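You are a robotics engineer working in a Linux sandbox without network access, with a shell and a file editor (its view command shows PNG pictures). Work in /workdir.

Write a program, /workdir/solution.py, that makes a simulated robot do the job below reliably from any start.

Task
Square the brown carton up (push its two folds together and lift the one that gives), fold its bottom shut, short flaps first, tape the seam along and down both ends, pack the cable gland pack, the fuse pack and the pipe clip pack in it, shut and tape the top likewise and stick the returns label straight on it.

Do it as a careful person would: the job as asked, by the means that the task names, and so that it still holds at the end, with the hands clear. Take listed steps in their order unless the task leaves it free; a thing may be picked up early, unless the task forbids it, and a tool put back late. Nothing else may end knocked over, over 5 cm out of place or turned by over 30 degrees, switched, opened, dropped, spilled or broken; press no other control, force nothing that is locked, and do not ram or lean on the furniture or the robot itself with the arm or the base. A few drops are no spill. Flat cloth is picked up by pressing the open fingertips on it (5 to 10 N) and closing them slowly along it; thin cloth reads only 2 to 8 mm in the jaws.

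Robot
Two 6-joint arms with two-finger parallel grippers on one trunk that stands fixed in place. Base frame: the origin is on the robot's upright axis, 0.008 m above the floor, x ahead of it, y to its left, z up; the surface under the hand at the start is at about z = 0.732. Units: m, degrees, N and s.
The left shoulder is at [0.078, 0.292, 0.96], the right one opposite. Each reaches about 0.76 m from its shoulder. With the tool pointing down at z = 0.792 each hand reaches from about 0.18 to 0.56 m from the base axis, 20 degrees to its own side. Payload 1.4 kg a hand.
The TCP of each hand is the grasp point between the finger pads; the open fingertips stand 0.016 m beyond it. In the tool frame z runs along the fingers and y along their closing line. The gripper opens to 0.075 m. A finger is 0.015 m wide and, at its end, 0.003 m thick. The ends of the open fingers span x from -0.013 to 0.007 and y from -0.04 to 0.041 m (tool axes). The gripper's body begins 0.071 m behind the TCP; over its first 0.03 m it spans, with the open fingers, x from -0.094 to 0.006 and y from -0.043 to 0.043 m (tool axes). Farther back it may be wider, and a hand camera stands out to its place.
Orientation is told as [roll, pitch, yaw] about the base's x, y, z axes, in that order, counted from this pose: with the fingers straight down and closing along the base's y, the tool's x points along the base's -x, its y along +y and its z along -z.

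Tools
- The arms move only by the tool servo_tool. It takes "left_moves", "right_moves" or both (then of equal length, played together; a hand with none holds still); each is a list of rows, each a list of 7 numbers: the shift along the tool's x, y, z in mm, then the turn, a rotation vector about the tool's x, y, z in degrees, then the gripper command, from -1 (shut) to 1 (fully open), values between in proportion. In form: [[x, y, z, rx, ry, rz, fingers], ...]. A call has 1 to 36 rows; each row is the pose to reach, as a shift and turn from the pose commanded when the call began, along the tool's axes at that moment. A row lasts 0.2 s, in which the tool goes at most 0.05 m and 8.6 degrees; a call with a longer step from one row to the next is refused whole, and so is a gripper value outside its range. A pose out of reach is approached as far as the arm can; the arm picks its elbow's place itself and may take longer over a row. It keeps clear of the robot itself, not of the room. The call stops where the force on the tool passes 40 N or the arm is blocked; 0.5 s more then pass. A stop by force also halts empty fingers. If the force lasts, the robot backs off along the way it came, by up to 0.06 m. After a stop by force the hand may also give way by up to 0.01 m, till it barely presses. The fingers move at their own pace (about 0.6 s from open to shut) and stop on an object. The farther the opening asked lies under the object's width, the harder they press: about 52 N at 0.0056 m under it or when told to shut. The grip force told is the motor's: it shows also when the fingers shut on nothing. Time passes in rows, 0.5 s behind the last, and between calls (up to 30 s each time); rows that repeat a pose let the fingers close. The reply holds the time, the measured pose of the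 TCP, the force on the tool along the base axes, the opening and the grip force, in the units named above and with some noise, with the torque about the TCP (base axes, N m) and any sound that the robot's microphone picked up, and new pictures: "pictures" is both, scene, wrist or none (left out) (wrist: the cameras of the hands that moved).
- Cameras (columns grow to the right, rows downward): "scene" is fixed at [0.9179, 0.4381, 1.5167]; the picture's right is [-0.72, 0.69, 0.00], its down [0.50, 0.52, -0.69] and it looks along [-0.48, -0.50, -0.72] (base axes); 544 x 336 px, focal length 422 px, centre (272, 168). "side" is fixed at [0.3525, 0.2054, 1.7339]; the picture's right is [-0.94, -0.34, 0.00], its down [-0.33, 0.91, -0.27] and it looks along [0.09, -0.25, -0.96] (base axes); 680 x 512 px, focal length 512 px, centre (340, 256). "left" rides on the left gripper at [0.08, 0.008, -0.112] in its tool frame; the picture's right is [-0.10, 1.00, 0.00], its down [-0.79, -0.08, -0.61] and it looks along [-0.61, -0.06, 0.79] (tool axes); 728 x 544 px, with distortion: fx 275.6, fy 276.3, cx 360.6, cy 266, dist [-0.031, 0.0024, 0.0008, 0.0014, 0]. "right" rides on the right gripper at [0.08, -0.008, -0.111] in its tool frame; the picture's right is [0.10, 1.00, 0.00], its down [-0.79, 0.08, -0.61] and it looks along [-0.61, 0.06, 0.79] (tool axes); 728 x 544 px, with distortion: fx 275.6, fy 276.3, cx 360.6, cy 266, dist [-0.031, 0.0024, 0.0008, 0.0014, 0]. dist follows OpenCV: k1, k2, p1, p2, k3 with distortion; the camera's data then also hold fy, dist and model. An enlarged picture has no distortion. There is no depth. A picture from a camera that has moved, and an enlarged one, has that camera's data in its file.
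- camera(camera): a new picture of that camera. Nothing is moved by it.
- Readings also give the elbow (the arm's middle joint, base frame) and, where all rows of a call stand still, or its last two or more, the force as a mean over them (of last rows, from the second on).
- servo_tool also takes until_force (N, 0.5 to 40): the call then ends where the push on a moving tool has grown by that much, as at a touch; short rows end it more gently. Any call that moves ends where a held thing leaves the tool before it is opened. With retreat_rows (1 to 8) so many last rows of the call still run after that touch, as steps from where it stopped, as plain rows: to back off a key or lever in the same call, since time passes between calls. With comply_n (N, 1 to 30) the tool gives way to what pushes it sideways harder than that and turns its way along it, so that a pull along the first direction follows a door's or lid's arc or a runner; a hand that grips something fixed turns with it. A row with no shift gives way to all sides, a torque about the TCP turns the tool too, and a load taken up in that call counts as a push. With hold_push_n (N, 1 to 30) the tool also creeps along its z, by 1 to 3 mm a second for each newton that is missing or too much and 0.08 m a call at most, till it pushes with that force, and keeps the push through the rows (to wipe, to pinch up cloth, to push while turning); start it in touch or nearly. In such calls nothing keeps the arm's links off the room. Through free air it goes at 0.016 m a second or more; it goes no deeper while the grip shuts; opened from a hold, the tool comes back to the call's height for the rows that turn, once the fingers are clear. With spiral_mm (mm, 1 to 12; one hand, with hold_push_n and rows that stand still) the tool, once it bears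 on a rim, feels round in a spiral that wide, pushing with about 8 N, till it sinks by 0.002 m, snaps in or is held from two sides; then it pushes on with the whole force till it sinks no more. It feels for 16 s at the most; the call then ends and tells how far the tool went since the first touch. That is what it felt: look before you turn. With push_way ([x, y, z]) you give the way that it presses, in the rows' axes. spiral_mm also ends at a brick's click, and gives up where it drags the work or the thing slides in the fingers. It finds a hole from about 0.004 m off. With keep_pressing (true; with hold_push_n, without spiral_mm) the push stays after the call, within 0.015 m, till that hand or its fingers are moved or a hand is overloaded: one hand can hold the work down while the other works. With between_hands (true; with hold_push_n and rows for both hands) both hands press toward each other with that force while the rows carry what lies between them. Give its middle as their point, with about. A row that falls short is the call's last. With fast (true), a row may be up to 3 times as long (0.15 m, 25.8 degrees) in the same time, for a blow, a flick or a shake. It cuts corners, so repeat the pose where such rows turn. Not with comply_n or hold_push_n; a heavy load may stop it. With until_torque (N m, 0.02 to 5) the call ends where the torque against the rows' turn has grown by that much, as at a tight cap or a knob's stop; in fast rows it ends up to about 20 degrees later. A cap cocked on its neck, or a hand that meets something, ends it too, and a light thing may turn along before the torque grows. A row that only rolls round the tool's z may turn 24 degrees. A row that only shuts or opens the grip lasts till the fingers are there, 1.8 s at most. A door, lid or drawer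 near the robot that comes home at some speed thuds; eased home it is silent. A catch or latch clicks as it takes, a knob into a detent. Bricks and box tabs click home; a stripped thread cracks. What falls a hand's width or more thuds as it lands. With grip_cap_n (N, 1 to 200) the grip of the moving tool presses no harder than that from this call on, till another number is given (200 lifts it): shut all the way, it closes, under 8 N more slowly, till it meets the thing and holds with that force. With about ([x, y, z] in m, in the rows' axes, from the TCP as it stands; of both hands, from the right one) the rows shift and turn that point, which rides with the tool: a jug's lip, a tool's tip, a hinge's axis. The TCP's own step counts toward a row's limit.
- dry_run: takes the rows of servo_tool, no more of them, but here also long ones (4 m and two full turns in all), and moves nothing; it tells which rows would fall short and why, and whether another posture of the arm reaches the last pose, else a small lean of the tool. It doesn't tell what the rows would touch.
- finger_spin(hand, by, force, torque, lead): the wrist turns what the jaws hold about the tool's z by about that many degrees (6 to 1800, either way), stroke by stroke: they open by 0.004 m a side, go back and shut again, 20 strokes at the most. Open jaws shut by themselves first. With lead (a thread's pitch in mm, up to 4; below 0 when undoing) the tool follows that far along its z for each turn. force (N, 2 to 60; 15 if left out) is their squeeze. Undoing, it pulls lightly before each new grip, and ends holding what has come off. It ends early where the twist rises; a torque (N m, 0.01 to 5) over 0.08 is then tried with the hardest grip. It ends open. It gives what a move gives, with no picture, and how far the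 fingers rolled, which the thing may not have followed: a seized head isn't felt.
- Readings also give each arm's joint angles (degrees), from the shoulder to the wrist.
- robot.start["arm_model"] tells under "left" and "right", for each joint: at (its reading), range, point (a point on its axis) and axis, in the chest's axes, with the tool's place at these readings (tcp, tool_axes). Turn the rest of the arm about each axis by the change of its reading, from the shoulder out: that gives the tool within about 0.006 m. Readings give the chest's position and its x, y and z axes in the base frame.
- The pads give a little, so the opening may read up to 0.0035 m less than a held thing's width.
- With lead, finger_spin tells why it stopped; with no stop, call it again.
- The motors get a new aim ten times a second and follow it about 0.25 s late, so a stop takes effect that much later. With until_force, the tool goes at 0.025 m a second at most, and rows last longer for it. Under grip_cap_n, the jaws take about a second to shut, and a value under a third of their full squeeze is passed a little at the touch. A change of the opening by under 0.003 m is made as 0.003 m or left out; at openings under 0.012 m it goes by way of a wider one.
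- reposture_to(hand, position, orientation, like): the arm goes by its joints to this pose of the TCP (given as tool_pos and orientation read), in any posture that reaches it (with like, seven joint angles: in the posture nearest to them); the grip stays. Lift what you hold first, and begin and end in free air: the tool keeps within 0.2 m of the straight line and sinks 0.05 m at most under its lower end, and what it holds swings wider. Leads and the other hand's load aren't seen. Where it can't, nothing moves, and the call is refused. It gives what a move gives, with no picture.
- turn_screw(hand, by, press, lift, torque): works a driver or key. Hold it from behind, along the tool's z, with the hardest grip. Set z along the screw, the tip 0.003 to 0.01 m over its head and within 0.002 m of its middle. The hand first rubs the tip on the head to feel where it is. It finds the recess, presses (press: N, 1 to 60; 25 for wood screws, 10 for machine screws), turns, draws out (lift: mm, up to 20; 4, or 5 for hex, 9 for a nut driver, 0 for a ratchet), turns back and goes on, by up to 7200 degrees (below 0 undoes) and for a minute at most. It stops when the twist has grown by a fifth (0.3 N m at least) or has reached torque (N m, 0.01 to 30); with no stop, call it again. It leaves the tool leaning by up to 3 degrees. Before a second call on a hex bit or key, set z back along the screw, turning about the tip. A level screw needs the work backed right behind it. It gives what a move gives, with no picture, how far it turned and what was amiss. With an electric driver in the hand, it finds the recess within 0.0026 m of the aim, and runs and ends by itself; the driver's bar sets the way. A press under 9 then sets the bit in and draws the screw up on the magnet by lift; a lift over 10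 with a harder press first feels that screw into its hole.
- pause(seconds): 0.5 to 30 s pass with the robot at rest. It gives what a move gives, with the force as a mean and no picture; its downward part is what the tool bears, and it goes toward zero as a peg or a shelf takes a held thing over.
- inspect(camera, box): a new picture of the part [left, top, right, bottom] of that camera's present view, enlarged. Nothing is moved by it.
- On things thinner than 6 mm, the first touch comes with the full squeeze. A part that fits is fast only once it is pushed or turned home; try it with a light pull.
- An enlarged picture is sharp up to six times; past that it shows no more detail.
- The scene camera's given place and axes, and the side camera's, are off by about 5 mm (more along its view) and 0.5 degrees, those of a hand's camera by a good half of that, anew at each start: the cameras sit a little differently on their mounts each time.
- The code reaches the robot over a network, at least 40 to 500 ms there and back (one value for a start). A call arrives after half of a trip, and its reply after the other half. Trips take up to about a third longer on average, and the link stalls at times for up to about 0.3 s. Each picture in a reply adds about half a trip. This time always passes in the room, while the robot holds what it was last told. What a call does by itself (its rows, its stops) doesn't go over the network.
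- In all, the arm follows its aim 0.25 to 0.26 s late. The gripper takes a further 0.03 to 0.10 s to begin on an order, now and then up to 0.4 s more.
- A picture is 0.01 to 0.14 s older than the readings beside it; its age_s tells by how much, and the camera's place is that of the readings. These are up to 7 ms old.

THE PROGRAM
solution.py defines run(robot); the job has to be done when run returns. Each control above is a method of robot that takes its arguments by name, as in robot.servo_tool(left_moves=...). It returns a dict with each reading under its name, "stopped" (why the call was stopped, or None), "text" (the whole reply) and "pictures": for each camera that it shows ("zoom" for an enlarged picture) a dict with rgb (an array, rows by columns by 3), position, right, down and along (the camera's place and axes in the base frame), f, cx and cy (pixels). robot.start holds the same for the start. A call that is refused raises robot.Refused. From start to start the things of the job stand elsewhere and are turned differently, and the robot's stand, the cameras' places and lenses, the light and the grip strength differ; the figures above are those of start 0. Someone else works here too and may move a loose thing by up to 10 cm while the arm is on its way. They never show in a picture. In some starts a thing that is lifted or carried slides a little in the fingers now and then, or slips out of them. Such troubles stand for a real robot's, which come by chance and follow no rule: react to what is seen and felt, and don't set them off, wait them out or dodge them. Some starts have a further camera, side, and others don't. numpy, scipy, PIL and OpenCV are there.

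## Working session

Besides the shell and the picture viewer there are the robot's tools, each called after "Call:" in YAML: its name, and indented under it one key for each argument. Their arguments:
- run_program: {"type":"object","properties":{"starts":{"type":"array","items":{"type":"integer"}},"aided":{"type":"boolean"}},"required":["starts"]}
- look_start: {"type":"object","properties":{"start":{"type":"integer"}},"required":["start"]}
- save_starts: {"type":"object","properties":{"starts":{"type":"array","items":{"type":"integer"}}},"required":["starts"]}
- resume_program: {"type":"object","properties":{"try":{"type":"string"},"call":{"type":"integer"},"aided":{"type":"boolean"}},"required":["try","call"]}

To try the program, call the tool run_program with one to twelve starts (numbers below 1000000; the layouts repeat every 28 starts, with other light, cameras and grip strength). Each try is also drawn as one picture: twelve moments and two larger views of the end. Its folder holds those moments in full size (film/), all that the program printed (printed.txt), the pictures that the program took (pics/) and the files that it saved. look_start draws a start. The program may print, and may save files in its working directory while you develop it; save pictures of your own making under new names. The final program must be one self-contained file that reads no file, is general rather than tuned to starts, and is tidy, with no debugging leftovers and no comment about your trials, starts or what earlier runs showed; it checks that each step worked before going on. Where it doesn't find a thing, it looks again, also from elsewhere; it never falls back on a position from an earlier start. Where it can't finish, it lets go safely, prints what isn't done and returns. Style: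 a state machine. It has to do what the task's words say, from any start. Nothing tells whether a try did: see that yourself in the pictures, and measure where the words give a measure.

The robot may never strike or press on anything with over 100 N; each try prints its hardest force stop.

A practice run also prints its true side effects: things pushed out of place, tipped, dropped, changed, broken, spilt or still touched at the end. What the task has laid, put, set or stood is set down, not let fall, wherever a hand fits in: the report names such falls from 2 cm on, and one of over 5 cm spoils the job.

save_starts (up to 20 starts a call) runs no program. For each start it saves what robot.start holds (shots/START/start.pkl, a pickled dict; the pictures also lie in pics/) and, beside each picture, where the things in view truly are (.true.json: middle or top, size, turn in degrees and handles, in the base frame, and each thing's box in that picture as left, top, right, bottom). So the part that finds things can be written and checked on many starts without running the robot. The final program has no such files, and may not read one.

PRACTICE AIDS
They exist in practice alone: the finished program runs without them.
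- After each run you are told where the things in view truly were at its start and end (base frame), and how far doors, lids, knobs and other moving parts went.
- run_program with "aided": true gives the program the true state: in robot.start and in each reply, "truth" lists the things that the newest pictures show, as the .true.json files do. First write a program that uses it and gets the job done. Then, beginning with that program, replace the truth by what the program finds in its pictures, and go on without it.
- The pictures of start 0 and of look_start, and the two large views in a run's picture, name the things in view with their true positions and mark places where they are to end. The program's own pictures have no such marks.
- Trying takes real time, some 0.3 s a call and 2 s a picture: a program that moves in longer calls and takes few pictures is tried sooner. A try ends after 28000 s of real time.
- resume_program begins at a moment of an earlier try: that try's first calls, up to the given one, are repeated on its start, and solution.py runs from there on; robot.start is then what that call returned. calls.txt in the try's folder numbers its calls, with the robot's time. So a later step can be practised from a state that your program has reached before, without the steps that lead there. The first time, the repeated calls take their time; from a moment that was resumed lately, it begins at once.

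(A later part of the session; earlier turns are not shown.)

```bash
cd /workdir && cat core.py
```

```text
import re
from collections import namedtuple
from contextlib import suppress
from copy import copy

import cv2
import numpy as np
from scipy.optimize import least_squares
from scipy.spatial.distance import cdist
from scipy.spatial.transform import Rotation

X, Y, Z = np.eye(3)
DOWN = np.diag([-1.0, 1.0, -1.0])


class Setback(Exception):
    """A step did not come out as it should."""


# ---------------------------------------------------------------- geometry

def unit(v):
    v = np.asarray(v, float)
    return v / np.linalg.norm(v)


def cross(a, b):
    a, b = np.asarray(a, float), np.asarray(b, float)
    return a[..., [1, 2, 0]] * b[..., [2, 0, 1]] - a[..., [2, 0, 1]] * b[..., [1, 2, 0]]


def sin(deg):
    return np.sin(np.radians(deg))


def cos(deg):
    return np.cos(np.radians(deg))


def wrap(deg, period=360):
    return (deg + period / 2) % period - period / 2


def heading(v):
    return np.degrees(np.arctan2(v[1], v[0]))


def rot(axis, deg):
    x, y, z = unit(axis)
    K = np.array([[0, -z, y], [z, 0, -x], [-y, x, 0]])
    return np.eye(3) + sin(deg) * K + (1 - cos(deg)) * K @ K


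def rotvec(R):
    return Rotation.from_matrix(R).as_rotvec(degrees=True)


def rpy(roll, pitch, yaw):
    return rot(Z, yaw) @ rot(Y, pitch) @ rot(X, roll) @ DOWN


def aim(z, x=None, y=None):
    """Axes whose z is given and whose x (or y) lies as near as it can to the one given."""
    z = unit(z)
    x = unit(cross(cross(z, x) if y is None else y, z))
    return np.column_stack([x, cross(z, x), z])


def pose(p=(0, 0, 0), R=None):
    T = np.eye(4)
    T[:3, 3] = p
    if R is not None:
        T[:3, :3] = R
    return T


def inv(T):
    return pose(-T[:3, :3].T @ T[:3, 3], T[:3, :3].T)


def app(T, p):
    return np.asarray(p, float) @ T[:3, :3].T + T[:3, 3]


def shifted(T, d):
    return pose(T[:3, 3] + d, T[:3, :3])


def turned(T, point, axis, deg):
    R = rot(axis, deg)
    return pose(point - R @ point, R) @ T


def apart(A, B):
    """Distance and angle between two poses."""
    c = (np.trace(A[:3, :3].T @ B[:3, :3]) - 1) / 2
    return np.linalg.norm(A[:3, 3] - B[:3, 3]), np.degrees(np.arccos(np.clip(c, -1, 1)))


def blend(A, B, t):
    w = rotvec(A[:3, :3].T @ B[:3, :3])
    R = A[:3, :3] @ Rotation.from_rotvec(w * t, degrees=True).as_matrix()
    return pose(A[:3, 3] * (1 - t) + B[:3, 3] * t, R)


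# ---------------------------------------------------------------- the arms

JOINT_LOW = np.array([-148, -88, 2, -88, 2, -118.0])
JOINT_HIGH = np.array([173, 118, 175, 88, 178, 118.0])
STIFFNESS = np.array([80, 80, 80, 10, 10, 10.0])        # N m per radian
DEAD_BAND = np.array([0.1, 0.6, 0.5, 0.6, 0.4, 0.3])    # degrees by which friction holds a joint back
MOST_TRIM = np.array([2, 2, 2, 7, 7, 7])
UPPER_ARM, FOREARM, WRIST_LINK, ELBOW_OFFSET = 0.264, 0.2522, 0.074, np.radians(13.76)
WRIST = np.array([-0.0441, 0, -0.1664])                 # in tool axes
TIP = np.array([0, 0, 0.016])
OPEN = 0.075


def dot(a, b):
    return (a * b).sum(-1)


def ik(sign, T):
    """Joint angles of the left (+1) or right (-1) arm for tool poses, and the reach left over."""
    x, z = T[..., :3, 0], T[..., :3, 2]
    W = T[..., :3, 3] + T[..., :3, :3] @ WRIST - [0.06, 0.3 * sign, 0.96]
    az = np.arctan2(W[..., 1], W[..., 0])
    out = np.multiply.outer(np.cos(az), X) + np.multiply.outer(np.sin(az), Y)
    phi = np.arctan2(dot(z, out), z[..., 2]) % (2 * np.pi)
    r = dot(W, out) - 0.02 - WRIST_LINK * np.sin(phi)
    h = W[..., 2] - WRIST_LINK * np.cos(phi)
    span = np.hypot(r, h)
    bend = np.arccos(np.clip((span ** 2 - UPPER_ARM ** 2 - FOREARM ** 2) / (2 * UPPER_ARM * FOREARM), -1, 1))
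    q2 = np.arctan2(r, h) - np.arctan2(FOREARM * np.sin(bend), UPPER_ARM + FOREARM * np.cos(bend))
    q3 = bend + ELBOW_OFFSET
    q5 = np.pi / 2 + sign * np.arcsin(np.clip(cross(out, z)[..., 2], -1, 1))
    a5 = -np.cos(phi)[..., None] * out + np.multiply.outer(np.sin(phi), Z)
    q6 = sign * np.arctan2(dot(cross(a5, x), z), -dot(a5, x))
    return np.degrees(np.stack([-sign * az, q2, q3, phi - q2 - q3, q5, q6], -1)), UPPER_ARM + FOREARM - span


def fk(sign, q):
    """Tool poses for joint angles, with a point on and the direction of each joint's axis."""
    q = np.moveaxis(np.radians(q), -1, 0)[..., None]
    out = np.cos(q[0]) * X - sign * np.sin(q[0]) * Y
    side = cross(Z, out)

    def lean(a):
        return np.sin(a) * out + np.cos(a) * Z

    base = np.array([0.06, 0.3 * sign, 0.96]) + 0 * out
    shoulder = base + 0.02 * out
    elbow = shoulder + UPPER_ARM * lean(q[1])
    cuff = elbow + FOREARM * lean(q[1] + q[2] - ELBOW_OFFSET)
    phi = q[1] + q[2] + q[3]
    wrist = cuff + WRIST_LINK * lean(phi)
    a5 = lean(phi - np.pi / 2)
    z = np.sin(q[4]) * lean(phi) - sign * np.cos(q[4]) * side
    x = sign * np.sin(q[5]) * cross(z, a5) - np.cos(q[5]) * a5
    T = np.zeros(x.shape[:-1] + (4, 4))
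    T[..., :3, :] = np.stack([x, cross(z, x), z, wrist - WRIST[0] * x - WRIST[2] * z], -1)
    T[..., 3, 3] = 1
    return (T, np.stack([base, shoulder, elbow, cuff, wrist, wrist], -2),
            np.stack([0 * out - sign * Z, side, side, side, sign * a5, -sign * z], -2))


def leeway(sign, T):
    """How far poses are inside the arm's limits, in degrees or millimetres of reach."""
    q, slack = ik(sign, T)
    return np.minimum(np.minimum(q - JOINT_LOW, JOINT_HIGH - q).min(-1), slack * 1000)


# Balls (x, y, z, radius; millimetres, tool axes) that enclose one finger and the rest of the hand.
FINGER_BALLS = np.array([(1, 1, 12, 5), (-3, 2, 0, 8), (-3, 4, -16, 9), (-18, 4, -18, 9), (-6, 10, -34, 12),
                         (-30, 10, -36, 12), (-8, 13, -55, 14), (-33, 13, -55, 14), (-58, 13, -55, 14),
                         (-83, 13, -60, 14)]) / 1000
HAND_BALLS = np.array([(x, y, -75, 18) for x in (-9, -44, -79) for y in (-30, 0, 30)]
                      + [(-44, 0, z, 34) for z in (-105, -135, -165, -190)]
                      + [(x, 0, -122, 10) for x in (0, 20, 40, 60)] + [(87, 0, -122, 17), (-83, 0, -100, 20)]) / 1000


class Block:
    """An oriented box that the arms keep clear of."""

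    def __init__(self, T, size, middle=(0, 0, 0)):
        self.T, self.half = T @ pose(middle), np.asarray(size, float) / 2

    def distance(self, points):
        d = np.abs((points - self.T[:3, 3]) @ self.T[:3, :3]) - self.half
        return np.linalg.norm(np.maximum(d, 0), axis=-1) + np.minimum(d.max(-1), 0)


class Balls:
    """Balls (x, y, z, radius) that an arm keeps clear of."""

    def __init__(self, balls):
        self.balls = balls

    def distance(self, points):
        d = cdist(points.reshape(-1, 3), self.balls[:, :3]) - self.balls[:, 3]
        return d.min(1).reshape(points.shape[:-1])


TRUNK = [Block(pose((0.0, 0, 0.8)), (0.22, 0.8, 0.16)), Block(pose((-0.03, 0, 1.3)), (0.08, 0.08, 1.0)),
         Block(pose((0.06, 0.3, 0.9)), (0.08, 0.08, 0.16)), Block(pose((0.06, -0.3, 0.9)), (0.08, 0.08, 0.16))]


class Way:
    """A waypoint: where the tool is to be, the force it is to exert there and its opening."""

    def __init__(self, T, force=(0, 0, 0), gap=None):
        self.T, self.force, self.gap = T, np.asarray(force, float), gap


class Arm:
    """One soft arm. Its joints and its foot lie a little off what is told of them, and commands lead
    the wanted pose by what load and friction take away."""

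    def __init__(self, name, reply):
        self.name, self.sign = name, 1 if name == 'left' else -1
        self.offset, self.shift = np.zeros(6), np.zeros(3)
        self.read(reply)
        self.order = self.gap
        self.carry()
        self.halted()

    def read(self, reply):
        self.told = pose(reply[self.name + '_tool_pos'], rpy(*reply[self.name + '_orientation']))
        self.T = self.truly(self.told)
        self.q = ik(self.sign, self.T)[0]
        self.gap = reply[self.name + '_finger_gap']

    def truly(self, told):
        return shifted(fk(self.sign, ik(self.sign, told)[0] + self.offset)[0], self.shift)

    def as_told(self, T):
        return fk(self.sign, ik(self.sign, shifted(T, -self.shift))[0] - self.offset)[0]

    def calibrate(self, offset, shift):
        goal, self.offset, self.shift = self.as_told(self.goal), offset, shift
        self.T, self.goal = self.truly(self.told), self.truly(goal)
        self.q = ik(self.sign, self.T)[0]

    def halted(self):
        self.command, self.goal = self.told, self.T
        self.force, self.lead, self.trim = np.zeros(3), np.zeros(6), np.zeros(6)

    def carry(self, weight=0.0, middle=TIP, contact=TIP, balls=()):
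        """Tells the arm what it holds: its weight, middle, working point and shape, in tool axes."""
        self.weight, self.middle, self.contact, self.load = weight, middle, contact, np.reshape(balls, (-1, 4))

    def balls(self, q, gap=None):
        """The balls that enclose the arm and its load at these joint angles."""
        finger = FINGER_BALLS + [0, (self.gap if gap is None else gap) / 2, 0, 0]
        local = np.vstack([finger, finger * [1, -1, 1, 1], HAND_BALLS, self.load])
        T, joints, axes = fk(self.sign, q)
        hand = np.swapaxes(T[..., :3, :3] @ local[:, :3].T, -1, -2) + T[..., None, :3, 3]
        elbow, cuff, wrist = joints[..., 2, :], joints[..., 3, :], joints[..., 4, :]
        crook = elbow + 0.24 * cross(cuff - elbow, axes[..., 2, :])
        links = [wrist + d * self.sign * axes[..., 4, :] for d in (0.035, 0.065)]
        links += [cuff + t * (crook - cuff) for t in np.linspace(0, 1, 6)] + [elbow]
        middles = np.concatenate([hand, np.stack(links, -2)], -2)
        radii = np.concatenate([local[:, 3], [0.046, 0.046, 0.046, 0.048, 0.052, 0.06, 0.068, 0.068, 0.06]])
        return np.concatenate([middles, np.broadcast_to(radii[:, None], middles.shape[:-1] + (1,))], -1)

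    def clearance(self, q, obstacles, gap=None):
        balls = self.balls(q, gap)
        return np.min([(o.distance(balls[..., :3]) - balls[..., 3]).min(-1) for o in obstacles], 0)

    def route(self, T, obstacles, gap, margin=0.025):
        """Poses that lead the arm to T past the obstacles when joined in joint space, or None."""
        ends = np.array([ik(self.sign, self.goal)[0], ik(self.sign, T)[0]])
        room = np.minimum(self.clearance(ends, obstacles, gap) - 0.003, margin)

        def free(a, b):
            q = np.linspace(a, b, int(np.abs(b - a).max() / 2.5) + 2)
            need = np.minimum((room + 0.0006 * np.abs(q[:, None] - ends).max(-1)).min(1), margin)
            return (self.clearance(q, obstacles, gap) >= need).all()

        if free(*ends):
            return [T]
        rng = np.random.default_rng(0)
        trees, weight = ([[ends[0]]], [[ends[1]]]), np.array([1, 1, 0.8, 0.5, 0.4, 0.2])
        for i in range(1500):
            spread = (8 + i / 15) / np.sqrt(weight)
            q = np.clip(rng.normal(ends[0] + rng.random() * (ends[1] - ends[0]), spread), JOINT_LOW + 8, JOINT_HIGH - 8)
            if q[2] < 25 or np.abs(ik(self.sign, fk(self.sign, q)[0])[0] - q).max() > 1 or not free(q, q):
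                continue
            joined = []
            for tree in trees:
                near = sorted(tree, key=lambda path: np.linalg.norm((path[-1] - q) * weight))[:3]
                path = next((path for path in near if free(path[-1], q)), None)
                if path is not None:
                    tree.append(path + [q])
                    joined.append(path)
            if len(joined) == 2:
                path, at, poses = joined[0] + [q] + joined[1][::-1], 0, []
                while at < len(path) - 1:
                    at = next(k for k in range(len(path) - 1, at, -1) if k == at + 1 or free(path[at], path[k]))
                    poses.append(fk(self.sign, path[at])[0])
                return poses
        return None

    def levers(self, q, point):
        """Motion of a point of the tool per radian of each joint."""
        T, points, axes = fk(self.sign, q)
        return cross(axes, app(T, point) - points)

    def step(self, T, force):
        """Moves the goal on to T and returns the command that brings the tool there."""
        q = ik(self.sign, T)[0]
        change = q - ik(self.sign, self.goal)[0]
        self.lead = np.clip(self.lead + change / 0.4, -1, 1)
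        self.trim = self.trim * np.exp(-np.abs(change).max() / 25)
        self.goal, self.force = T, force
        torque = self.levers(q, self.contact) @ force + self.levers(q, self.middle) @ (self.weight * Z)
        return self.as_told(fk(self.sign, q + np.degrees(torque / STIFFNESS) + self.lead * DEAD_BAND + self.trim)[0])

    def error(self):
        """Where the contact point is, less where it is meant to be."""
        return app(self.T, self.contact) - app(self.goal, self.contact)

    def correct(self, blocked=()):
        """Works the remaining error into the next command, except along blocked directions."""
        goal = shifted(self.goal, sum((d * (d @ self.error()) for d in blocked), np.zeros(3)))
        miss = ik(self.sign, goal)[0] - self.q
        off = np.abs(miss) > 0.12
        self.trim = np.clip(self.trim + 0.8 * miss * off, -MOST_TRIM, MOST_TRIM)
        self.lead = np.where(off & (miss * self.lead < 0), 0.5 * np.sign(miss), self.lead)

    def push(self):
        """The force that the contact point exerts, reckoned from how far the joints are bent."""
        torque = STIFFNESS * np.radians(ik(self.sign, self.command)[0] - ik(self.sign, self.told)[0])
        torque -= self.levers(self.q, self.middle) @ (self.weight * Z)
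        trust = 1 / (STIFFNESS * (DEAD_BAND + 0.1))
        return np.linalg.lstsq(self.levers(self.q, self.contact) * trust[:, None], torque * trust, rcond=None)[0]


class Body:
    """Both arms."""

    def __init__(self, robot):
        self.robot, self.heard = robot, ''
        self.left, self.right = self.arms = Arm('left', robot.start), Arm('right', robot.start)

    def take(self, reply):
        for arm in self.arms:
            arm.read(reply)
        self.heard = ' '.join(re.findall('heard: (.*)', reply['text']))
        return reply

    def move(self, left=None, right=None, speed=0.2, rest=0, by_joints=False, **options):
        """Leads the arms through waypoints together. Returns False if a stop cut that short."""
        ways = {}
        for arm, way in ((self.left, left), (self.right, right)):
            if way is not None:
                ways[arm] = [w if isinstance(w, Way) else Way(w) for w in (way if isinstance(way, list) else [way])]
        rows = []
        for i in range(max(map(len, ways.values()))):
            legs = {arm: (Way(arm.goal, arm.force, arm.order), way[min(i, len(way) - 1)]) for arm, way in ways.items()}
            count = max(self.rows_for(arm, a.T, b.T, speed, by_joints) for arm, (a, b) in legs.items())
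            for t in np.arange(1, count + 1) / count:
                rows.append({})
                for arm, (a, b) in legs.items():
                    if by_joints:
                        T = fk(arm.sign, (1 - t) * ik(arm.sign, a.T)[0] + t * ik(arm.sign, b.T)[0])[0]
                    else:
                        T = blend(a.T, b.T, t)
                    arm.order = a.gap if b.gap is None else b.gap if by_joints else (1 - t) * a.gap + t * b.gap
                    rows[-1][arm] = arm.step(T, (1 - t) * a.force + t * b.force), arm.order
        return self.play(rows + rows[-1:] * rest, options)

    @staticmethod
    def rows_for(arm, A, B, speed, by_joints):
        length, angle = apart(A, B)
        if by_joints:
            angle = max(angle, np.abs(ik(arm.sign, A)[0] - ik(arm.sign, B)[0]).max())
        return max(1, int(np.ceil(max(length / (0.2 * speed), angle / min(8.3, 3 + 25 * speed)))))

    def play(self, rows, options):
        """Sends rows of commands. Something that slides out of a hand which carries nothing is no reason to stop."""
        while rows:
            batch, last = [], {arm: arm.command for arm in rows[0]}
            for row in rows:
                parts = max(self.rows_for(arm, last[arm], T, 0.24, False) for arm, (T, _) in row.items())
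                batch += [{arm: (blend(last[arm], T, (k + 1) / parts), gap) for arm, (T, gap) in row.items()}
                          for k in range(parts)]
                last = {arm: T for arm, (T, _) in row.items()}
            moves = {}
            for arm in last:
                steps = [(inv(arm.command) @ row[arm][0], row[arm][1]) for row in batch[:36]]
                moves[arm.name + '_moves'] = [
                    [*(1000 * D[:3, 3]).tolist(), *rotvec(D[:3, :3]).tolist(), min(1.0, float(2 * gap / OPEN - 1))]
                    for D, gap in steps]
                arm.command = batch[:36][-1][arm][0]
            reply = self.take(self.robot.servo_tool(**moves, **options))
            stop = reply['stopped'] or ('would meet' in reply['text'] and 'the arms are in each other\'s way')
            rows = batch[int(re.search(r'\d+|$', stop).group() or 36) if stop else 36:]
            if stop and 'left the tool' in stop and not any(arm.weight and arm.name + ' hand' in stop for arm in last):
                rows = rows or batch[-1:]
                for arm in last:
                    arm.command = arm.told
            elif stop:
                for arm in last:
                    arm.halted()
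                return False
        return True

    def go(self, arm, way, **options):
        return self.move(**{arm.name: way}, **options)

    def other(self, arm):
        return self.right if arm is self.left else self.left

    def travel(self, arm, T, obstacles, gap=None):
        """Takes an arm to T through free air."""
        other = self.other(arm)
        obstacles = obstacles + TRUNK + [Balls(other.balls(other.q))]
        poses = arm.route(T, obstacles, max(arm.gap, gap or 0))
        if poses is None:
            raise Setback('no free way for the %s arm' % arm.name)
        if not self.go(arm, [Way(P, gap=gap) for P in poses], by_joints=True):
            raise Setback('the %s arm met something on its way' % arm.name)

    def settle(self, *arms, within=0.002, blocked=(), tries=3):
        """Corrects the arms until their contact points are where they are meant to be."""
        for _ in range(tries):
            off = [arm for arm in arms if
                   np.linalg.norm(arm.error() - sum((d * (d @ arm.error()) for d in blocked), np.zeros(3))) > within]
            if not off:
                return
            for arm in off:
                arm.correct(blocked)
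            self.move(**{arm.name: Way(arm.goal, arm.force) for arm in off})

    def grip(self, arm, gap, cap=200):
        self.go(arm, Way(arm.goal, arm.force, gap), rest=7, grip_cap_n=cap)
        return arm.gap

    def wait(self, seconds):
        self.take(self.robot.pause(seconds=seconds))
```

```bash
cd /workdir && cat plan.py step2.py job2.py
```

```text
# ---------------------------------------------------------------- choosing how to hold the tool

ATTITUDES = np.array([rot(Z, az) @ rot(Y, -lean) @ rot(Z, spin - az) @ DOWN for lean in range(0, 91, 10)
                      for az in np.linspace(0, 360, max(1, round(36 * sin(lean))), endpoint=False)
                      for spin in range(0, 360, 15)])


def at(points, R, contact=TIP):
    """Tool poses, one for each attitude and point, that bring the contact to the points."""
    points = np.reshape(points, (-1, 3))
    T = np.zeros(R.shape[:-2] + (len(points), 4, 4))
    T[..., :3, :3] = R[..., None, :, :]
    T[..., :3, 3] = points - (R @ contact)[..., None, :]
    T[..., 3, 3] = 1
    return T


class Options:
    """Sequences of poses by which an arm could do a step, rated by how well they keep from the arm's
    limits and from the obstacles, which are given for each pose. The fingers' ends may touch things."""

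    def __init__(self, arm, poses, obstacles, gaps=0.0, cost=0.0, most=400, touch=True):
        poses = np.asarray(poses)
        free = leeway(arm.sign, poses).min(1)
        cost = cost + 3 * np.exp(-free.clip(0) / 7)
        order = np.array([k for k in np.argsort(cost) if free[k] > 3], int)
        if len(order) > most:
            order = order[(np.linspace(0, 1, most) ** 2 * (len(order) - most)).astype(int) + np.arange(most)]
        if not len(order):
            raise Setback('the %s arm cannot reach' % arm.name)
        q = ik(arm.sign, poses[order])[0]
        balls = np.stack([arm.balls(q[:, k], g) for k, g in enumerate(np.broadcast_to(gaps, q.shape[1]))], 1)
        rest = np.delete(balls, [0, 1, 10, 11], -2) if touch else balls
        wanted = np.linalg.norm(rest[0, 0, :, :3] - app(poses[order[0], 0], TIP), axis=-1)
        wanted = np.clip(0.3 * wanted, 0.005 if touch else 0.02, 0.03)
        room = np.min([(o.distance(rest[:, k, :, :3]) - rest[:, k, :, 3]) / wanted
                       for k, some in enumerate(obstacles) for o in some + TRUNK], (0, 2))
        fits = room > -0.1
        if not fits.any():
            raise Setback('the %s arm has no room' % arm.name)
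        self.poses, self.balls = poses[order][fits], balls[fits]
        self.cost = (cost[order] + 3 * np.exp(-3 * room))[fits]
        self.rating = np.full(len(poses), np.inf)
        self.rating[order[fits]] = self.cost

    def beside(self, balls):
        """The costs with the other arm's balls, given for each pose, in the way."""
        mine, theirs = self.balls[..., :3], balls[..., :3]
        squares = dot(mine, mine)[..., None] + dot(theirs, theirs)[..., None, :] - 2 * mine @ np.swapaxes(theirs, -1, -2)
        room = (np.sqrt(squares.clip(0)) - self.balls[..., 3:] - balls[..., None, :, 3]).min((1, 2, 3))
        return self.cost + 4 * np.exp(-room / 0.015), room

    def best(self, balls=None):
        cost, room = (self.cost, np.ones(len(self.cost))) if balls is None else self.beside(balls)
        k = cost.argmin()
        if room[k] < 0.004:
            raise Setback('the arms would be in each other\'s way')
        return Plan(self.poses[k], self.balls[k], cost[k])


Plan = namedtuple('Plan', 'poses balls cost')


def together(a, b):
    """The best plans for two arms that go through their poses side by side."""
    found = []
    for i in {0, a.beside(b.balls[b.cost.argmin()])[0].argmin()}:
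        for _ in range(2):
            j = b.beside(a.balls[i])[0].argmin()
            cost = a.beside(b.balls[j])[0]
            i = cost.argmin()
        found.append((cost[i] + b.cost[j], j))
    j = min(found)[1]
    return a.best(b.balls[j]), Plan(b.poses[j], b.balls[j], b.cost[j])


def leaning(toward, within):
    """The attitudes whose fingers point within an angle of a direction, and a cost for how far they are off it."""
    along = ATTITUDES[:, :, 2] @ unit(toward)
    return ATTITUDES[along > cos(within)], 1 - along[along > cos(within)]


# ---------------------------------------------------------------- the carton

LENGTH, WIDTH, FLAP, BOARD, SLOT = 0.22, 0.15, 0.075, 0.004, 0.006
OPENED, SHUT = (0, 0, 0, 0), (90, 90, 90, 90)


def cuboid(size, middle=(0, 0, 0)):
    return np.array([(x, y, z) for x in (-0.5, 0.5) for y in (-0.5, 0.5) for z in (-0.5, 0.5)]) * size + middle


def flap_frame(B, side, angle=0.0, corner=90.0):
    """The frame of an upper flap: origin on its hinge, z toward its edge, x out of its outer face. B is the
    carton's frame, with x along the seam toward the right. Sides count from there: 0 and 2 are the short ones."""
    if side % 2:
        hinge = pose((0.075 * cos(corner), 0.075 * sin(corner), 0.0505), rot(Z, 90))
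    else:
        hinge = pose((0.11, 0, 0.047), rot(Z, corner - 90))
    return B @ np.diag([-1, -1, 1, 1] if side > 1 else [1] * 4) @ hinge @ pose((BOARD / 2, 0, 0), rot(Y, -angle))


def carton_pieces(B, upper=OPENED, lower=OPENED, corner=90.0):
    """The corners of the walls and flaps."""
    pieces = []
    for side in range(4):
        span, height = (LENGTH, 0.101) if side % 2 else (WIDTH, 0.094)
        pieces.append(app(flap_frame(B, side, 0, corner), cuboid((BOARD, span, height), (0, 0, -height / 2))))
        flap = cuboid((BOARD, span - SLOT, FLAP), (0, 0, FLAP / 2))
        pieces.append(app(flap_frame(B, side, upper[side], corner), flap))
        pieces.append(app(flap_frame(B @ np.diag([1, 1, -1, 1]), side, lower[side], corner), flap))
    return pieces


def carton_blocks(B, angles=OPENED):
    """Walls and upper flaps of the standing carton. A flap whose angle is None is left out."""
    blocks = []
    for side, angle in enumerate(angles):
        span = LENGTH if side % 2 else WIDTH
        blocks.append(Block(flap_frame(B, side), (BOARD, span, 0.175), (0, 0, -0.0875)))
        if angle is not None:
            blocks.append(Block(flap_frame(B, side, angle), (BOARD, span, FLAP), (0, 0, FLAP / 2)))
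    return blocks


def carton_hull(B, corner=90.0, top=0.1265):
    """One block round the carton and its flaps."""
    return Block(B, (0.228 + WIDTH * abs(cos(corner)), 0.008 + WIDTH * sin(corner), top + 0.1265), (top - 0.1265) / 2 * Z)


def rim(length, width, z=0.0):
    """Points all round a rectangle."""
    t = np.linspace(-0.5, 0.5, 9)
    return np.array([p for a in t for b in (-0.5, 0.5) for p in ((a * length, b * width, z), (b * length, a * width, z))])


def spacing(poses, points, obstacles):
    """How far the points of a thing keep from the obstacles at each of its poses."""
    placed = np.swapaxes(poses[..., :3, :3] @ points.T, -1, -2) + poses[..., None, :3, 3]
    return np.min([o.distance(placed).min(-1) for o in obstacles], 0)


def places(xs, ys, yaws, z):
    return np.array([pose((x, y, z), R) for R in [rot(Z, yaw) for yaw in yaws] for x in xs for y in ys])


def pads_first(toward, within):
    """Those of them in which the pads' ends, which grip better than the fingers' backs, meet a face in that direction."""
    R, off = leaning(toward, within)
    level = np.abs(R[:, :, 1] @ unit(toward)) < 0.12
    return R[level], off[level]


# ---------------------------------------------------------------- folding the flaps

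def short_gap(angle):
    return np.interp(angle, [60, 100], [0.05, 0])


def short_poses(B, side, R, angles):
    """A tool pushes a short flap in with the pad of its outer finger."""
    poses = at([app(flap_frame(B, side, a), [0.003, 0, 0.057]) + 0.008 * B[:3, 1] for a in angles], R)
    outer = np.sign(R[..., 1] @ flap_frame(B, side)[:3, 0])[..., None] * R[..., 1]
    poses[..., :3, 3] -= outer[..., None, :] * short_gap(angles)[:, None] / 2
    return poses


def plan_shorts(arms, B, around):
    options, angles = [], (0, 60, 90, 115)
    obstacles = [around + carton_blocks(B, (None, 0, None, 0))] * (len(angles) + 1)
    for arm, side in zip(arms, (2, 0)):
        out = flap_frame(B, side)[:3, 0]
        R, off = leaning(-Z - 0.5 * out, 55)
        keep = (np.abs(R[:, :, 1] @ out) > 0.65) & (R[:, :, 2] @ out < 0.2)
        poses = short_poses(B, side, R[keep], angles)
        options.append(Options(arm, np.concatenate([backed(poses[:, :1], 0.04), poses], 1), obstacles, short_gap((0, *angles)),
                               (2 * off + 3 * (R[:, :, 0] @ out) ** 2)[keep]))
    return together(*options)


Stride = namedtuple('Stride', 'angle gap inward up')
STRIDES = [Stride(15, 0.065, 0.022, 0.10), Stride(15, 0.065, 0.022, 0.03), Stride(15, 0.065, 0.02, 0),
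           Stride(35, 0.035, 0.011, 0), Stride(60, 0.01, 0.007, 0.002)]


def astride(B, pitch, stride):
    """The jaws lie on both sides of the far long flap's end, the inner fingertip on the short flap."""
    H = flap_frame(B, 1, stride.angle)
    R = aim(cos(pitch) * B[:3, 0] - sin(pitch) * H[:3, 2], x=-H[:3, 2] - B[:3, 0])
    inner = app(B, [-0.078, 0.075 - stride.inward, 0.051 + stride.up])
    return at(inner + stride.gap / 2 * H[:3, 0], R, TIP + 0.01 * X)[0]


def plan_far_flap(arms, B, around):
    """The left hand folds the far long flap, and both hands keep a short flap down under it."""
    def scene(short, far=0):
        return around + carton_blocks(B, (short, far, short, 0))

    R, off = leaning(-Z, 65)
    return together(Options(arms[0], [[astride(B, pitch, stride) for stride in STRIDES] for pitch in (12, 14)],
                            [scene(70), scene(70), scene(92), scene(92, None), scene(92, None)], [s.gap for s in STRIDES]),
                    Options(arms[1], at([app(B, [0.065, -0.02, 0.049 + up]) for up in (0.1, 0.04, 0, 0, 0)], R),
                            [scene(70), scene(70), scene(92), scene(92, 30), scene(92, 55)], 0, 2 * off))


def on_near_flap(B, angle, off=0.003):
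    return app(flap_frame(B, 3, angle), [off, -0.005, 0.061])


def plan_near_flap(arm, B, around, other):
    R, off = leaning(B[:3, 1] - Z, 45)
    points = [on_near_flap(B, 0, 0.03)] + [on_near_flap(B, angle) for angle in (0, 45, 90)]
    return Options(arm, at(points, R), [around + carton_blocks(B, (90, 58, 90, a)) for a in (0, 0, 45, 90)], 0, 2 * off).best(other)


def plan_cover(arm, B, around, other):
    """Two fingertips, one on each long flap, hold the carton shut."""
    ways = [(pitch, yaw) for pitch in range(30, 66, 5) for yaw in range(-30, 31, 10)]
    R = np.array([rot(Z, yaw) @ aim(cos(pitch) * B[:3, 0] - sin(pitch) * Z, x=-B[:3, 0] - Z) for pitch, yaw in ways])
    poses = at([app(B, [-0.06, 0.04, 0.125]), app(B, [-0.06, 0, 0.0535])], R, TIP + 0.01 * X)
    return Options(arm, poses, [around + carton_blocks(B, SHUT)] * 2, 0.044,
                   np.array([(yaw / 30) ** 2 + ((pitch - 50) / 30) ** 2 for pitch, yaw in ways])).best(other)


class Folding(Squaring):
    """Folding the flaps of whichever end is up."""

    def fold_short_flaps(self):
        """Both hands push them in at once, and past level, since they spring back."""
        body, B = self.body, self.locate((0, 2))
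        plans = plan_shorts(body.arms, B, self.room.around())
        self.bring({arm: Way(plan.poses[0], gap=short_gap(0)) for arm, plan in zip(body.arms, plans)})
        for angle in (0, 20, 40, 60, 75, 90, 102, 114):
            body.move(*(Way(short_poses(B, side, plan.poses[0, :3, :3], [angle])[0],
                            -min(2.5, angle / 8) * flap_frame(B, side, angle)[:3, 0], short_gap(angle))
                        for plan, side in zip(plans, (2, 0))), speed=0.08)
        body.wait(8)
        body.move(*([short_poses(B, side, plan.poses[0, :3, :3], [angle])[0] for angle in (90, 65)] for plan, side in zip(plans, (2, 0))), speed=0.08)
        body.move(*(backed(arm.goal, 0.08) for arm in body.arms), speed=0.1)
        self.carton.upper = (68, 0, 68, 0)
        return self.fold_long_flaps

    def fold_long_flaps(self):
        """The far flap goes half way and keeps the short ones down while the near one is shut. Then it follows,
        and the left hand stays on both."""
        body, (left, right), B, around = self.body, self.body.arms, self.locate((1, 3)), self.room.around()
        fold, hold = plan_far_flap(body.arms, B, around)
        push = plan_near_flap(right, B, around, fold.balls[-1])
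        cover = plan_cover(left, B, around, gun_balls(right, B, [(0.03, ON_TOP, -18)])).poses[-1]
        self.bring({left: Way(fold.poses[0], gap=STRIDES[0].gap), right: Way(hold.poses[0], gap=0)})
        for stride, mine, other in list(zip(STRIDES, fold.poses, hold.poses))[1:]:
            down = -3 * Z * (stride.up < 0.01)
            body.move(Way(mine, down, stride.gap), Way(other, down), speed=0.08)
        body.grip(left, 0, 25)
        pinch = fold.poses[-1]
        body.move(Way(pinch, -6 * Z), hold.poses[0], speed=0.1)
        body.travel(right, push.poses[0], around + carton_blocks(B, (90, 58, 90, 0)), 0)
        body.go(right, push.poses[1], speed=0.06)
        body.settle(right, blocked=[B[:3, 1]])
        left.carry(contact=app(inv(pinch) @ B, [-0.005, 0.06, 0.06]))
        for angle, force in ((3, 4), (8, 7), (15, 9), (25, 10), (35, 10), (50, 9), (65, 8), (80, 8), (90, 9)):
            force = -force * flap_frame(B, 3, angle)[:3, 0]
            body.move(Way(pinch, -3 * Z - force * [1, 1, 0]), Way(at(on_near_flap(B, angle), push.poses[0, :3, :3])[0], force), speed=0.06)
            if right.error() @ unit(force) < -0.025:
                raise Setback('the near long flap is caught')
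        left.carry()
        H = flap_frame(B, 1, 40)
        eased = turned(pinch, H[:3, 3], H[:3, 1], 22)
        body.move([Way(eased, gap=0.008), Way(shifted(eased, 0.01 * H[:3, 0] + 0.008 * Z), gap=0.05)],
                  Way(push.poses[-1], -13 * Z), speed=0.06, rest=2)
        body.go(left, backed(left.goal, 0.07), speed=0.1)

        def pressing(angle):
            spot = [0.003, 0.06, 0.054]
            return shifted(cover, app(flap_frame(B, 1, angle), spot) - app(flap_frame(B, 1, 90), spot))

        body.travel(left, shifted(pressing(15), 0.04 * Z), around + carton_blocks(B, (90, 35, 90, 90)), 0.044)
        for angle, force in ((15, 0), (35, 1), (45, 3.5), (58, 5), (72, 6), (90, 8)):
            body.go(left, Way(pressing(angle), -force * flap_frame(B, 1, angle)[:3, 0]), speed=0.08)
        body.move(Way(cover, -17 * Z), push.poses[-1], speed=0.05)
        body.go(right, backed(push.poses[-1], 0.08))
        self.carton.upper = SHUT
        return self.take_gun
```

```bash
cd /workdir && cat job0.py job1.py job9.py
```

```text
# ---------------------------------------------------------------- the job

LENS, AXIS, GAZE = np.array([0.08, 0, -0.112]), unit([-0.61, 0, 0.79]), unit([-0.36, 0, 0.93])
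REST = np.array([0, -8, 98, 76, 90, 0.0])


class Looking:
    """Finding things, and the first two states of the job."""

    def __init__(self, robot):
        self.body = Body(robot)
        self.left, self.right = self.body.arms
        self.eyes = Eyes(self.body)
        self.room, self.carton, self.work = Room(), None, None

    def lookouts(self, arm, point, distances, obstacles, steep=0.55, most=400):
        """Poses from which an arm's camera looks down at a point."""
        R = ATTITUDES[(ATTITUDES @ GAZE)[:, 2] < -steep]
        poses = np.concatenate([at(point, R, LENS + d * GAZE) for d in distances])
        poses = poses[ik(arm.sign, poses[:, 0])[0][:, 1] > -20]
        far = np.abs(ik(arm.sign, poses[:, 0])[0] - arm.q).mean(1)
        other = self.body.other(arm)
        return Options(arm, poses, [obstacles + [Balls(other.balls(other.q))]], arm.gap, far / most * 10, most, touch=False)

    def rest(self, arm, obstacles, swing=0):
        self.body.travel(arm, fk(arm.sign, REST + [swing, 0, 0, 0, 0, 0])[0], obstacles, 0)

    def survey(self):
        """Finds the flat carton and the leaflet roughly."""
        room, eyes = self.room, self.eyes
        air = [Block(pose((0.5, 0, room.z)), (2, 3, 0.24))]
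        for swing in (10, -25):
            for arm in self.body.arms[::-1]:
                self.rest(arm, air, swing)
            views = {camera: eyes.view(camera) for camera in eyes.tones}
            for view in views.values():
                view.balance()
            found = [thing.candidates(list(views.values()), room.z, thing.region) for thing in (room.flat, room.leaflet)]
            if all(some and some[0][0] > 0.2 for some in found):
                room.flat.T, room.leaflet.T = (place(some[0][1], room.z) for some in found)
                eyes.tones = {camera: view.balance(app(room.flat.T, cuboid((0.3, 0.18, 0)))) for camera, view in views.items()}
                return self.measure
        raise Setback('the carton is not to be seen')

    def measure(self):
        """Calibrates arms and cameras on the flat carton and finds everything else in the same pictures."""
        room, body, eyes = self.room, self.body, self.eyes
        middle = room.flat.T[:3, 3]
        air = [Block(pose((0.5, 0, room.z)), (2, 3, 0.19)),
               Block(room.leaflet.T @ SLANT, (0.48, 0.14, 0.36), (0, 0.04, 0.17))]
        shots = [Shot(camera, pose(), eyes.view(camera)) for camera in eyes.fixed]
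        for arm in body.arms:
            options = self.lookouts(arm, middle, (0.28, 0.34, 0.41), air, most=4000)
            poses = options.poses[options.cost < options.cost.min() + 0.9, 0]
            q, chosen = ik(arm.sign, poses)[0], [0]
            while len(chosen) < 9:
                chosen.append(cdist(q / q.std(0), q[chosen] / q.std(0)).min(1).argmax())
            while chosen:
                body.travel(arm, poses[chosen.pop(np.abs(q[chosen] - arm.q).max(1).argmin())], air, 0)
                shots.append(Shot(arm.name, arm.told, eyes.view(arm.name)))
            for swing in (15, -20):
                self.rest(arm, air, swing)
                shots.append(Shot(arm.name, arm.told, eyes.view(arm.name)))
        errors, mounts, x = calibrate(shots, room.flat.pieces, [*middle[:2], heading(room.flat.T[:, 0]), room.z])
        for arm in body.arms:
            arm.calibrate(*errors[arm.name])
        eyes.mounts = mounts
        views, room.z = [shot.view for shot in shots], x[3]

        def slots(T):
            points = np.array([[(x, y, 0.012) for x in np.linspace(-0.039, -0.031, 9)] for y in (-0.11, -0.08, 0.08, 0.11)])
            readings = [view.read('light', app(T, points)) for view in views]
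            return np.mean(np.concatenate([np.ptp(light, axis=1)[seen.all(1)] for light, seen in readings]))

        room.flat.T = max((place(x + [0, 0, turn, 0], room.z) for turn in (0, 180)), key=slots)
        room.find_edge(views)
        room.leaflet.find(views, room.z, 0.2)
        for thing in [room.gun, room.label] + room.packs:
            if not thing.find(views, room.z, 0.4):
                self.seek(thing, air)
        return self.arrange

    def seek(self, thing, obstacles):
        """Looks over a thing's part of the table from several places."""
        arm = self.right if thing is self.room.gun else self.left
        for x, y in ((0.5, 0.3), (0.35, 0.5), (0.65, 0.5), (0.7, 0.1), (0.3, 0.1)):
            point = np.array([x, y if arm is self.left else -0.2 - y, self.room.z])
            self.body.travel(arm, self.lookouts(arm, point, (0.33, 0.41, 0.5), obstacles).best().poses[0], obstacles, 0)
            if thing.find([self.eyes.view(arm.name)], self.room.z):
                return
        raise Setback('the %s is not to be seen' % thing.name)

    def glances(self, point, radius):
        """Views of a place from the fixed cameras and from the hands that face it and press on nothing."""
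        views = self.eyes.close_ups(point, radius)
        for arm in self.body.arms:
            if unit(point - app(arm.T, LENS)) @ arm.T[:3, :3] @ AXIS > cos(55) and not arm.force.any():
                views.append(self.eyes.view(arm.name))
        return views

    def sight(self, thing):
        """Looks where a thing is now. Returns whether it was seen at once and where it was before."""
        was, middle = thing.T, app(thing.T, thing.middle)
        views = self.glances(middle, 0.13 + thing.size.max() / 2)
        for view in views:
            if self.carton and apart(view.T, self.carton.B)[0] < apart(view.T, pose(middle))[0]:
                view.hidden |= view.mask(self.carton.pieces())
        if not thing.find(views, self.room.z):
            self.seek(thing, self.obstacles())
            return False
        distance, angle = apart(was, thing.T)
        return distance < 0.015 and angle < 10

    def obstacles(self, *without):
        return self.room.around(*without) + (self.carton.blocks() if self.carton else [self.room.flat.block()])

    def locate(self, loose=()):
        """Looks where the opened carton is, how square, and how its loose flaps stand."""
        for arm in (None, *self.body.arms):
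            if arm:
                middle, obstacles = self.carton.B[:3, 3], self.obstacles()
                self.body.travel(arm, self.lookouts(arm, middle, (0.3, 0.36, 0.43), obstacles).best().poses[0], obstacles)
            if self.carton.find(self.glances(self.carton.B[:3, 3], 0.27), loose):
                return self.carton.B
        raise Setback('the carton is not as it should be')

    def fetch(self, arm, thing, planner, gap, width, force):
        """Takes a thing as the planner says. Returns the tool's pose in its frame, and where it is to go."""
        body = self.body
        for _ in range(5):
            taken, held, spot = planner()
            body.travel(arm, backed(thing.T @ taken), self.obstacles(), gap)
            if not self.sight(thing):
                continue
            T = thing.T @ taken
            body.go(arm, backed(T, 0.05), speed=0.1)
            body.settle(arm)
            body.go(arm, T, speed=0.06)
            if np.linalg.norm(arm.error()) < 0.012:
                body.settle(arm, tries=1)
                if abs(body.grip(arm, 0, force) - width) < 0.005:
                    return held, spot
                body.grip(arm, gap)
            body.go(arm, backed(T), speed=0.1)
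            self.sight(thing)
        raise Setback('the %s cannot be taken' % thing.name)

    def put(self, arm, T, gap):
        """Sets down what an arm holds, and lets go of it."""
        body = self.body
        body.go(arm, shifted(T, 0.012 * Z), speed=0.1)
        body.settle(arm)
        body.go(arm, shifted(T, -0.002 * Z), speed=0.04)
        arm.carry()
        body.go(arm, T)
        body.grip(arm, gap)
        body.go(arm, backed(T), speed=0.1)

    def bring(self, ways):
        """Takes the arms to their waypoints through free air, the left one first."""
        obstacles = self.obstacles()
        if self.left.clearance(ik(1, ways[self.left].T)[0], [Balls(self.right.balls(self.right.q))]) < 0.05:
            self.rest(self.right, obstacles, 10)
        for arm, way in ways.items():
            self.body.travel(arm, way.T, obstacles, way.gap)

    def slide(self, arms, path, points, around):
        """Fingertips press on top of a thing, at points of it, and lead it along a path."""
        body = self.body
        plans = dict(zip(arms, plan_slide(arms, path, points, around)))
        self.bring({arm: Way(shifted(plan.poses[0], 0.03 * Z), gap=0) for arm, plan in plans.items()})
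        body.move(**{arm.name: [plan.poses[0], Way(plan.poses[0], -6 * Z)] for arm, plan in plans.items()}, speed=0.05)
        body.move(**{arm.name: [Way(T, 4.5 * unit(T[:3, 3] - S[:3, 3]) - 6 * Z) for S, T in zip(plan.poses, plan.poses[1:])]
                     for arm, plan in plans.items()}, speed=0.06)
        ends = {arm.name: shifted(arm.goal, arm.error()) for arm in arms}
        body.move(**{name: [Way(T, -4 * Z), T, shifted(T, 0.04 * Z)] for name, T in ends.items()}, speed=0.1)

    def take_pack(self, pack, planner):
        """Lifts a pack as the planner says. Returns the tool's pose in its frame, and where it is to go."""
        arm, radius = self.left, pack.size[2] / 2
        held, spot = self.fetch(arm, pack, planner, OPEN, pack.size[1], 25)
        middles = [(x, y, radius) for x in np.linspace(-1, 1, 4) * (pack.size[0] / 2 - 0.7 * radius)
                   for y in np.array([-1, 1]) * (pack.size[1] / 2 - 0.7 * radius)]
        arm.carry(1.0, app(inv(held), pack.middle), balls=np.insert(app(inv(held), middles), 3, radius, 1))
        self.body.go(arm, shifted(backed(arm.goal, 0.02), 0.015 * Z), speed=0.1)
        return held, spot

    def put_aside(self, pack, claimed):
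        """Moves a pack to within easy reach and off the claimed points. One that lies too far to be taken is drawn nearer."""
        arm, room = self.left, self.room
        if not in_reach(arm, room, pack):
            path = plan_draw(room, pack, self.obstacles(pack)[1:])
            self.slide([arm], path, [pack.size[2] * Z], room.around())
            pack.T = path[-1]
            self.body.travel(arm, self.lookouts(arm, pack.T[:3, 3], (0.25, 0.33), self.obstacles()).best().poses[0], self.obstacles())
            self.sight(pack)
        held, spot = self.take_pack(pack, lambda: plan_aside(arm, room, pack, claimed))
        self.body.travel(arm, shifted(spot @ held, 0.03 * Z), self.obstacles(pack))
        pack.T = spot
        self.put(arm, spot @ held, OPEN)
        self.sight(pack)


class Squaring(Looking):
    """From the flat carton to the tube that stands bottom up."""

    def arrange(self):
        """Makes room: puts packs aside and slides the flat carton to where both hands can get at its folds."""
        room, body = self.room, self.body
        self.work = plan_place(room)
        for _ in range(4):
            self.sight(room.flat)
            path, claimed = plan_layout(body.arms, room, self.work)
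            for pack in room.packs:
                if pack.block().distance(claimed).min() < 0.01:
                    self.put_aside(pack, claimed)
            if len(path) == 1:
                return self.square
            across = 0.1 * path[3, 1, :3]
            self.slide(body.arms, path, [0.01 * Z + across, 0.011 * Z - across], room.around())
            room.flat.T = path[-1]
        raise Setback('the flat carton does not slide into place')

    def square(self):
        """Pushes the folds together, lifts the right one, and folds the carton well past square, since it springs back."""
        body, room = self.body, self.room
        slants = rate_squaring(body.arms, room.flat.T[None], room.around(*room.packs))[1][0]

        def ways(stage, force, down=(0, 0), raised=0.0):
            A, B = (room.flat.T @ T for T in at_folds(*stage, slants=slants))
            push = force * unit(app(B, TIP) - app(A, TIP))
            return (Way(A, push * [1, 1, 0] - down[0] * Z, 0),
                    Way(shifted(B, raised * Z), -push - down[1] * Z, 0.015 if stage[0] < 40 else 0.025))

        def squeeze(*steps, speed=0.06):
            for step in steps:
                body.move(*ways(*step), speed=speed)
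            return np.linalg.norm(app(self.left.T, TIP) - app(self.right.T, TIP))

        def let_go():
            body.move(*(backed(arm.goal, 0.05) for arm in body.arms), speed=0.1)

        flat, beside = (2,), (2, 0, 0.035, 0.009)
        self.bring({arm: Way(shifted(way.T, 0.04 * Z), gap=way.gap) for arm, way in zip(body.arms, ways(beside, 0))})
        if not self.sight(room.flat):
            return self.arrange
        span = squeeze((beside, 0), (beside, 0, (4, 3)), (flat, 8, (4, 3)), (flat, 12, (5, 4)), speed=0.05)
        squeeze((flat, 14, (5, -1), 0.02), (flat, 21, (6, -1), 0.03), speed=0.04)
        if squeeze(((18,), 20, (5, 0)), ((26,), 16, (4, 0)), ((34,), 13, (4, 0))) > span - 0.018:
            squeeze(((18,), 13, (4, 0)), (flat, 10), (beside, 0))
            let_go()
            raise Setback('the carton has not opened')
        squeeze(((45,), 9, (4, 0)), ((57,), 6, (4, 0)), ((70,), 5, (3, 0)))
        squeeze(*((overfolded(corner), 5, (-0.5, -0.5)) for corner in (90, 110, 125, 140)), speed=0.08)
        body.wait(8)
        squeeze(((120, 22, 0.08), 3), ((97, 0, 0.09), 1.5), ((88, 0, 0.09), 0.5), ((80, 0, 0.09, 0.012), 0))
        let_go()
        self.carton = Carton(room.flat.T @ LYING)
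        self.locate()
        return self.stand

    def stand(self):
        """Takes the lying tube by the upper flap of its bottom and stands it on its other end."""
        body, arm, carton = self.body, self.left, self.carton
        path = stand_path(carton.B, self.work)
        poses = plan_stand(arm, path, carton.corner, self.room.around()).poses
        self.rest(self.right, self.obstacles(), 15)
        body.travel(arm, poses[0], self.obstacles(), 0.05)
        body.go(arm, [poses[1], Way(shifted(poses[1], 0.005 * Z), gap=0.018)], speed=0.1)
        if body.grip(arm, 0, 40) < 0.001:
            raise Setback('the flap was missed')
        arm.carry(1.0, app(inv(poses[2]), path[1, :3, 3]))
        body.go(arm, list(poses[2:-2]), speed=0.12)
        body.settle(arm)
        body.go(arm, poses[-2], speed=0.04)
        arm.carry()
        body.go(arm, [poses[-2], Way(poses[-2], gap=0.012)], rest=3)
        body.grip(arm, 0.05)
        body.go(arm, poses[-1], speed=0.1)
        carton.B = shifted(self.work, 0.1265 * Z)
        self.locate()
        return self.turn_gun


class Job(STEPS):
    """The state machine. Each state is a method that returns the next one."""

    def run(self, state):
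        while state:
            state = self.enter(state)

    def enter(self, state):
        return state()


def run(robot):
    job = Job(robot)
    job.run(job.survey)
```

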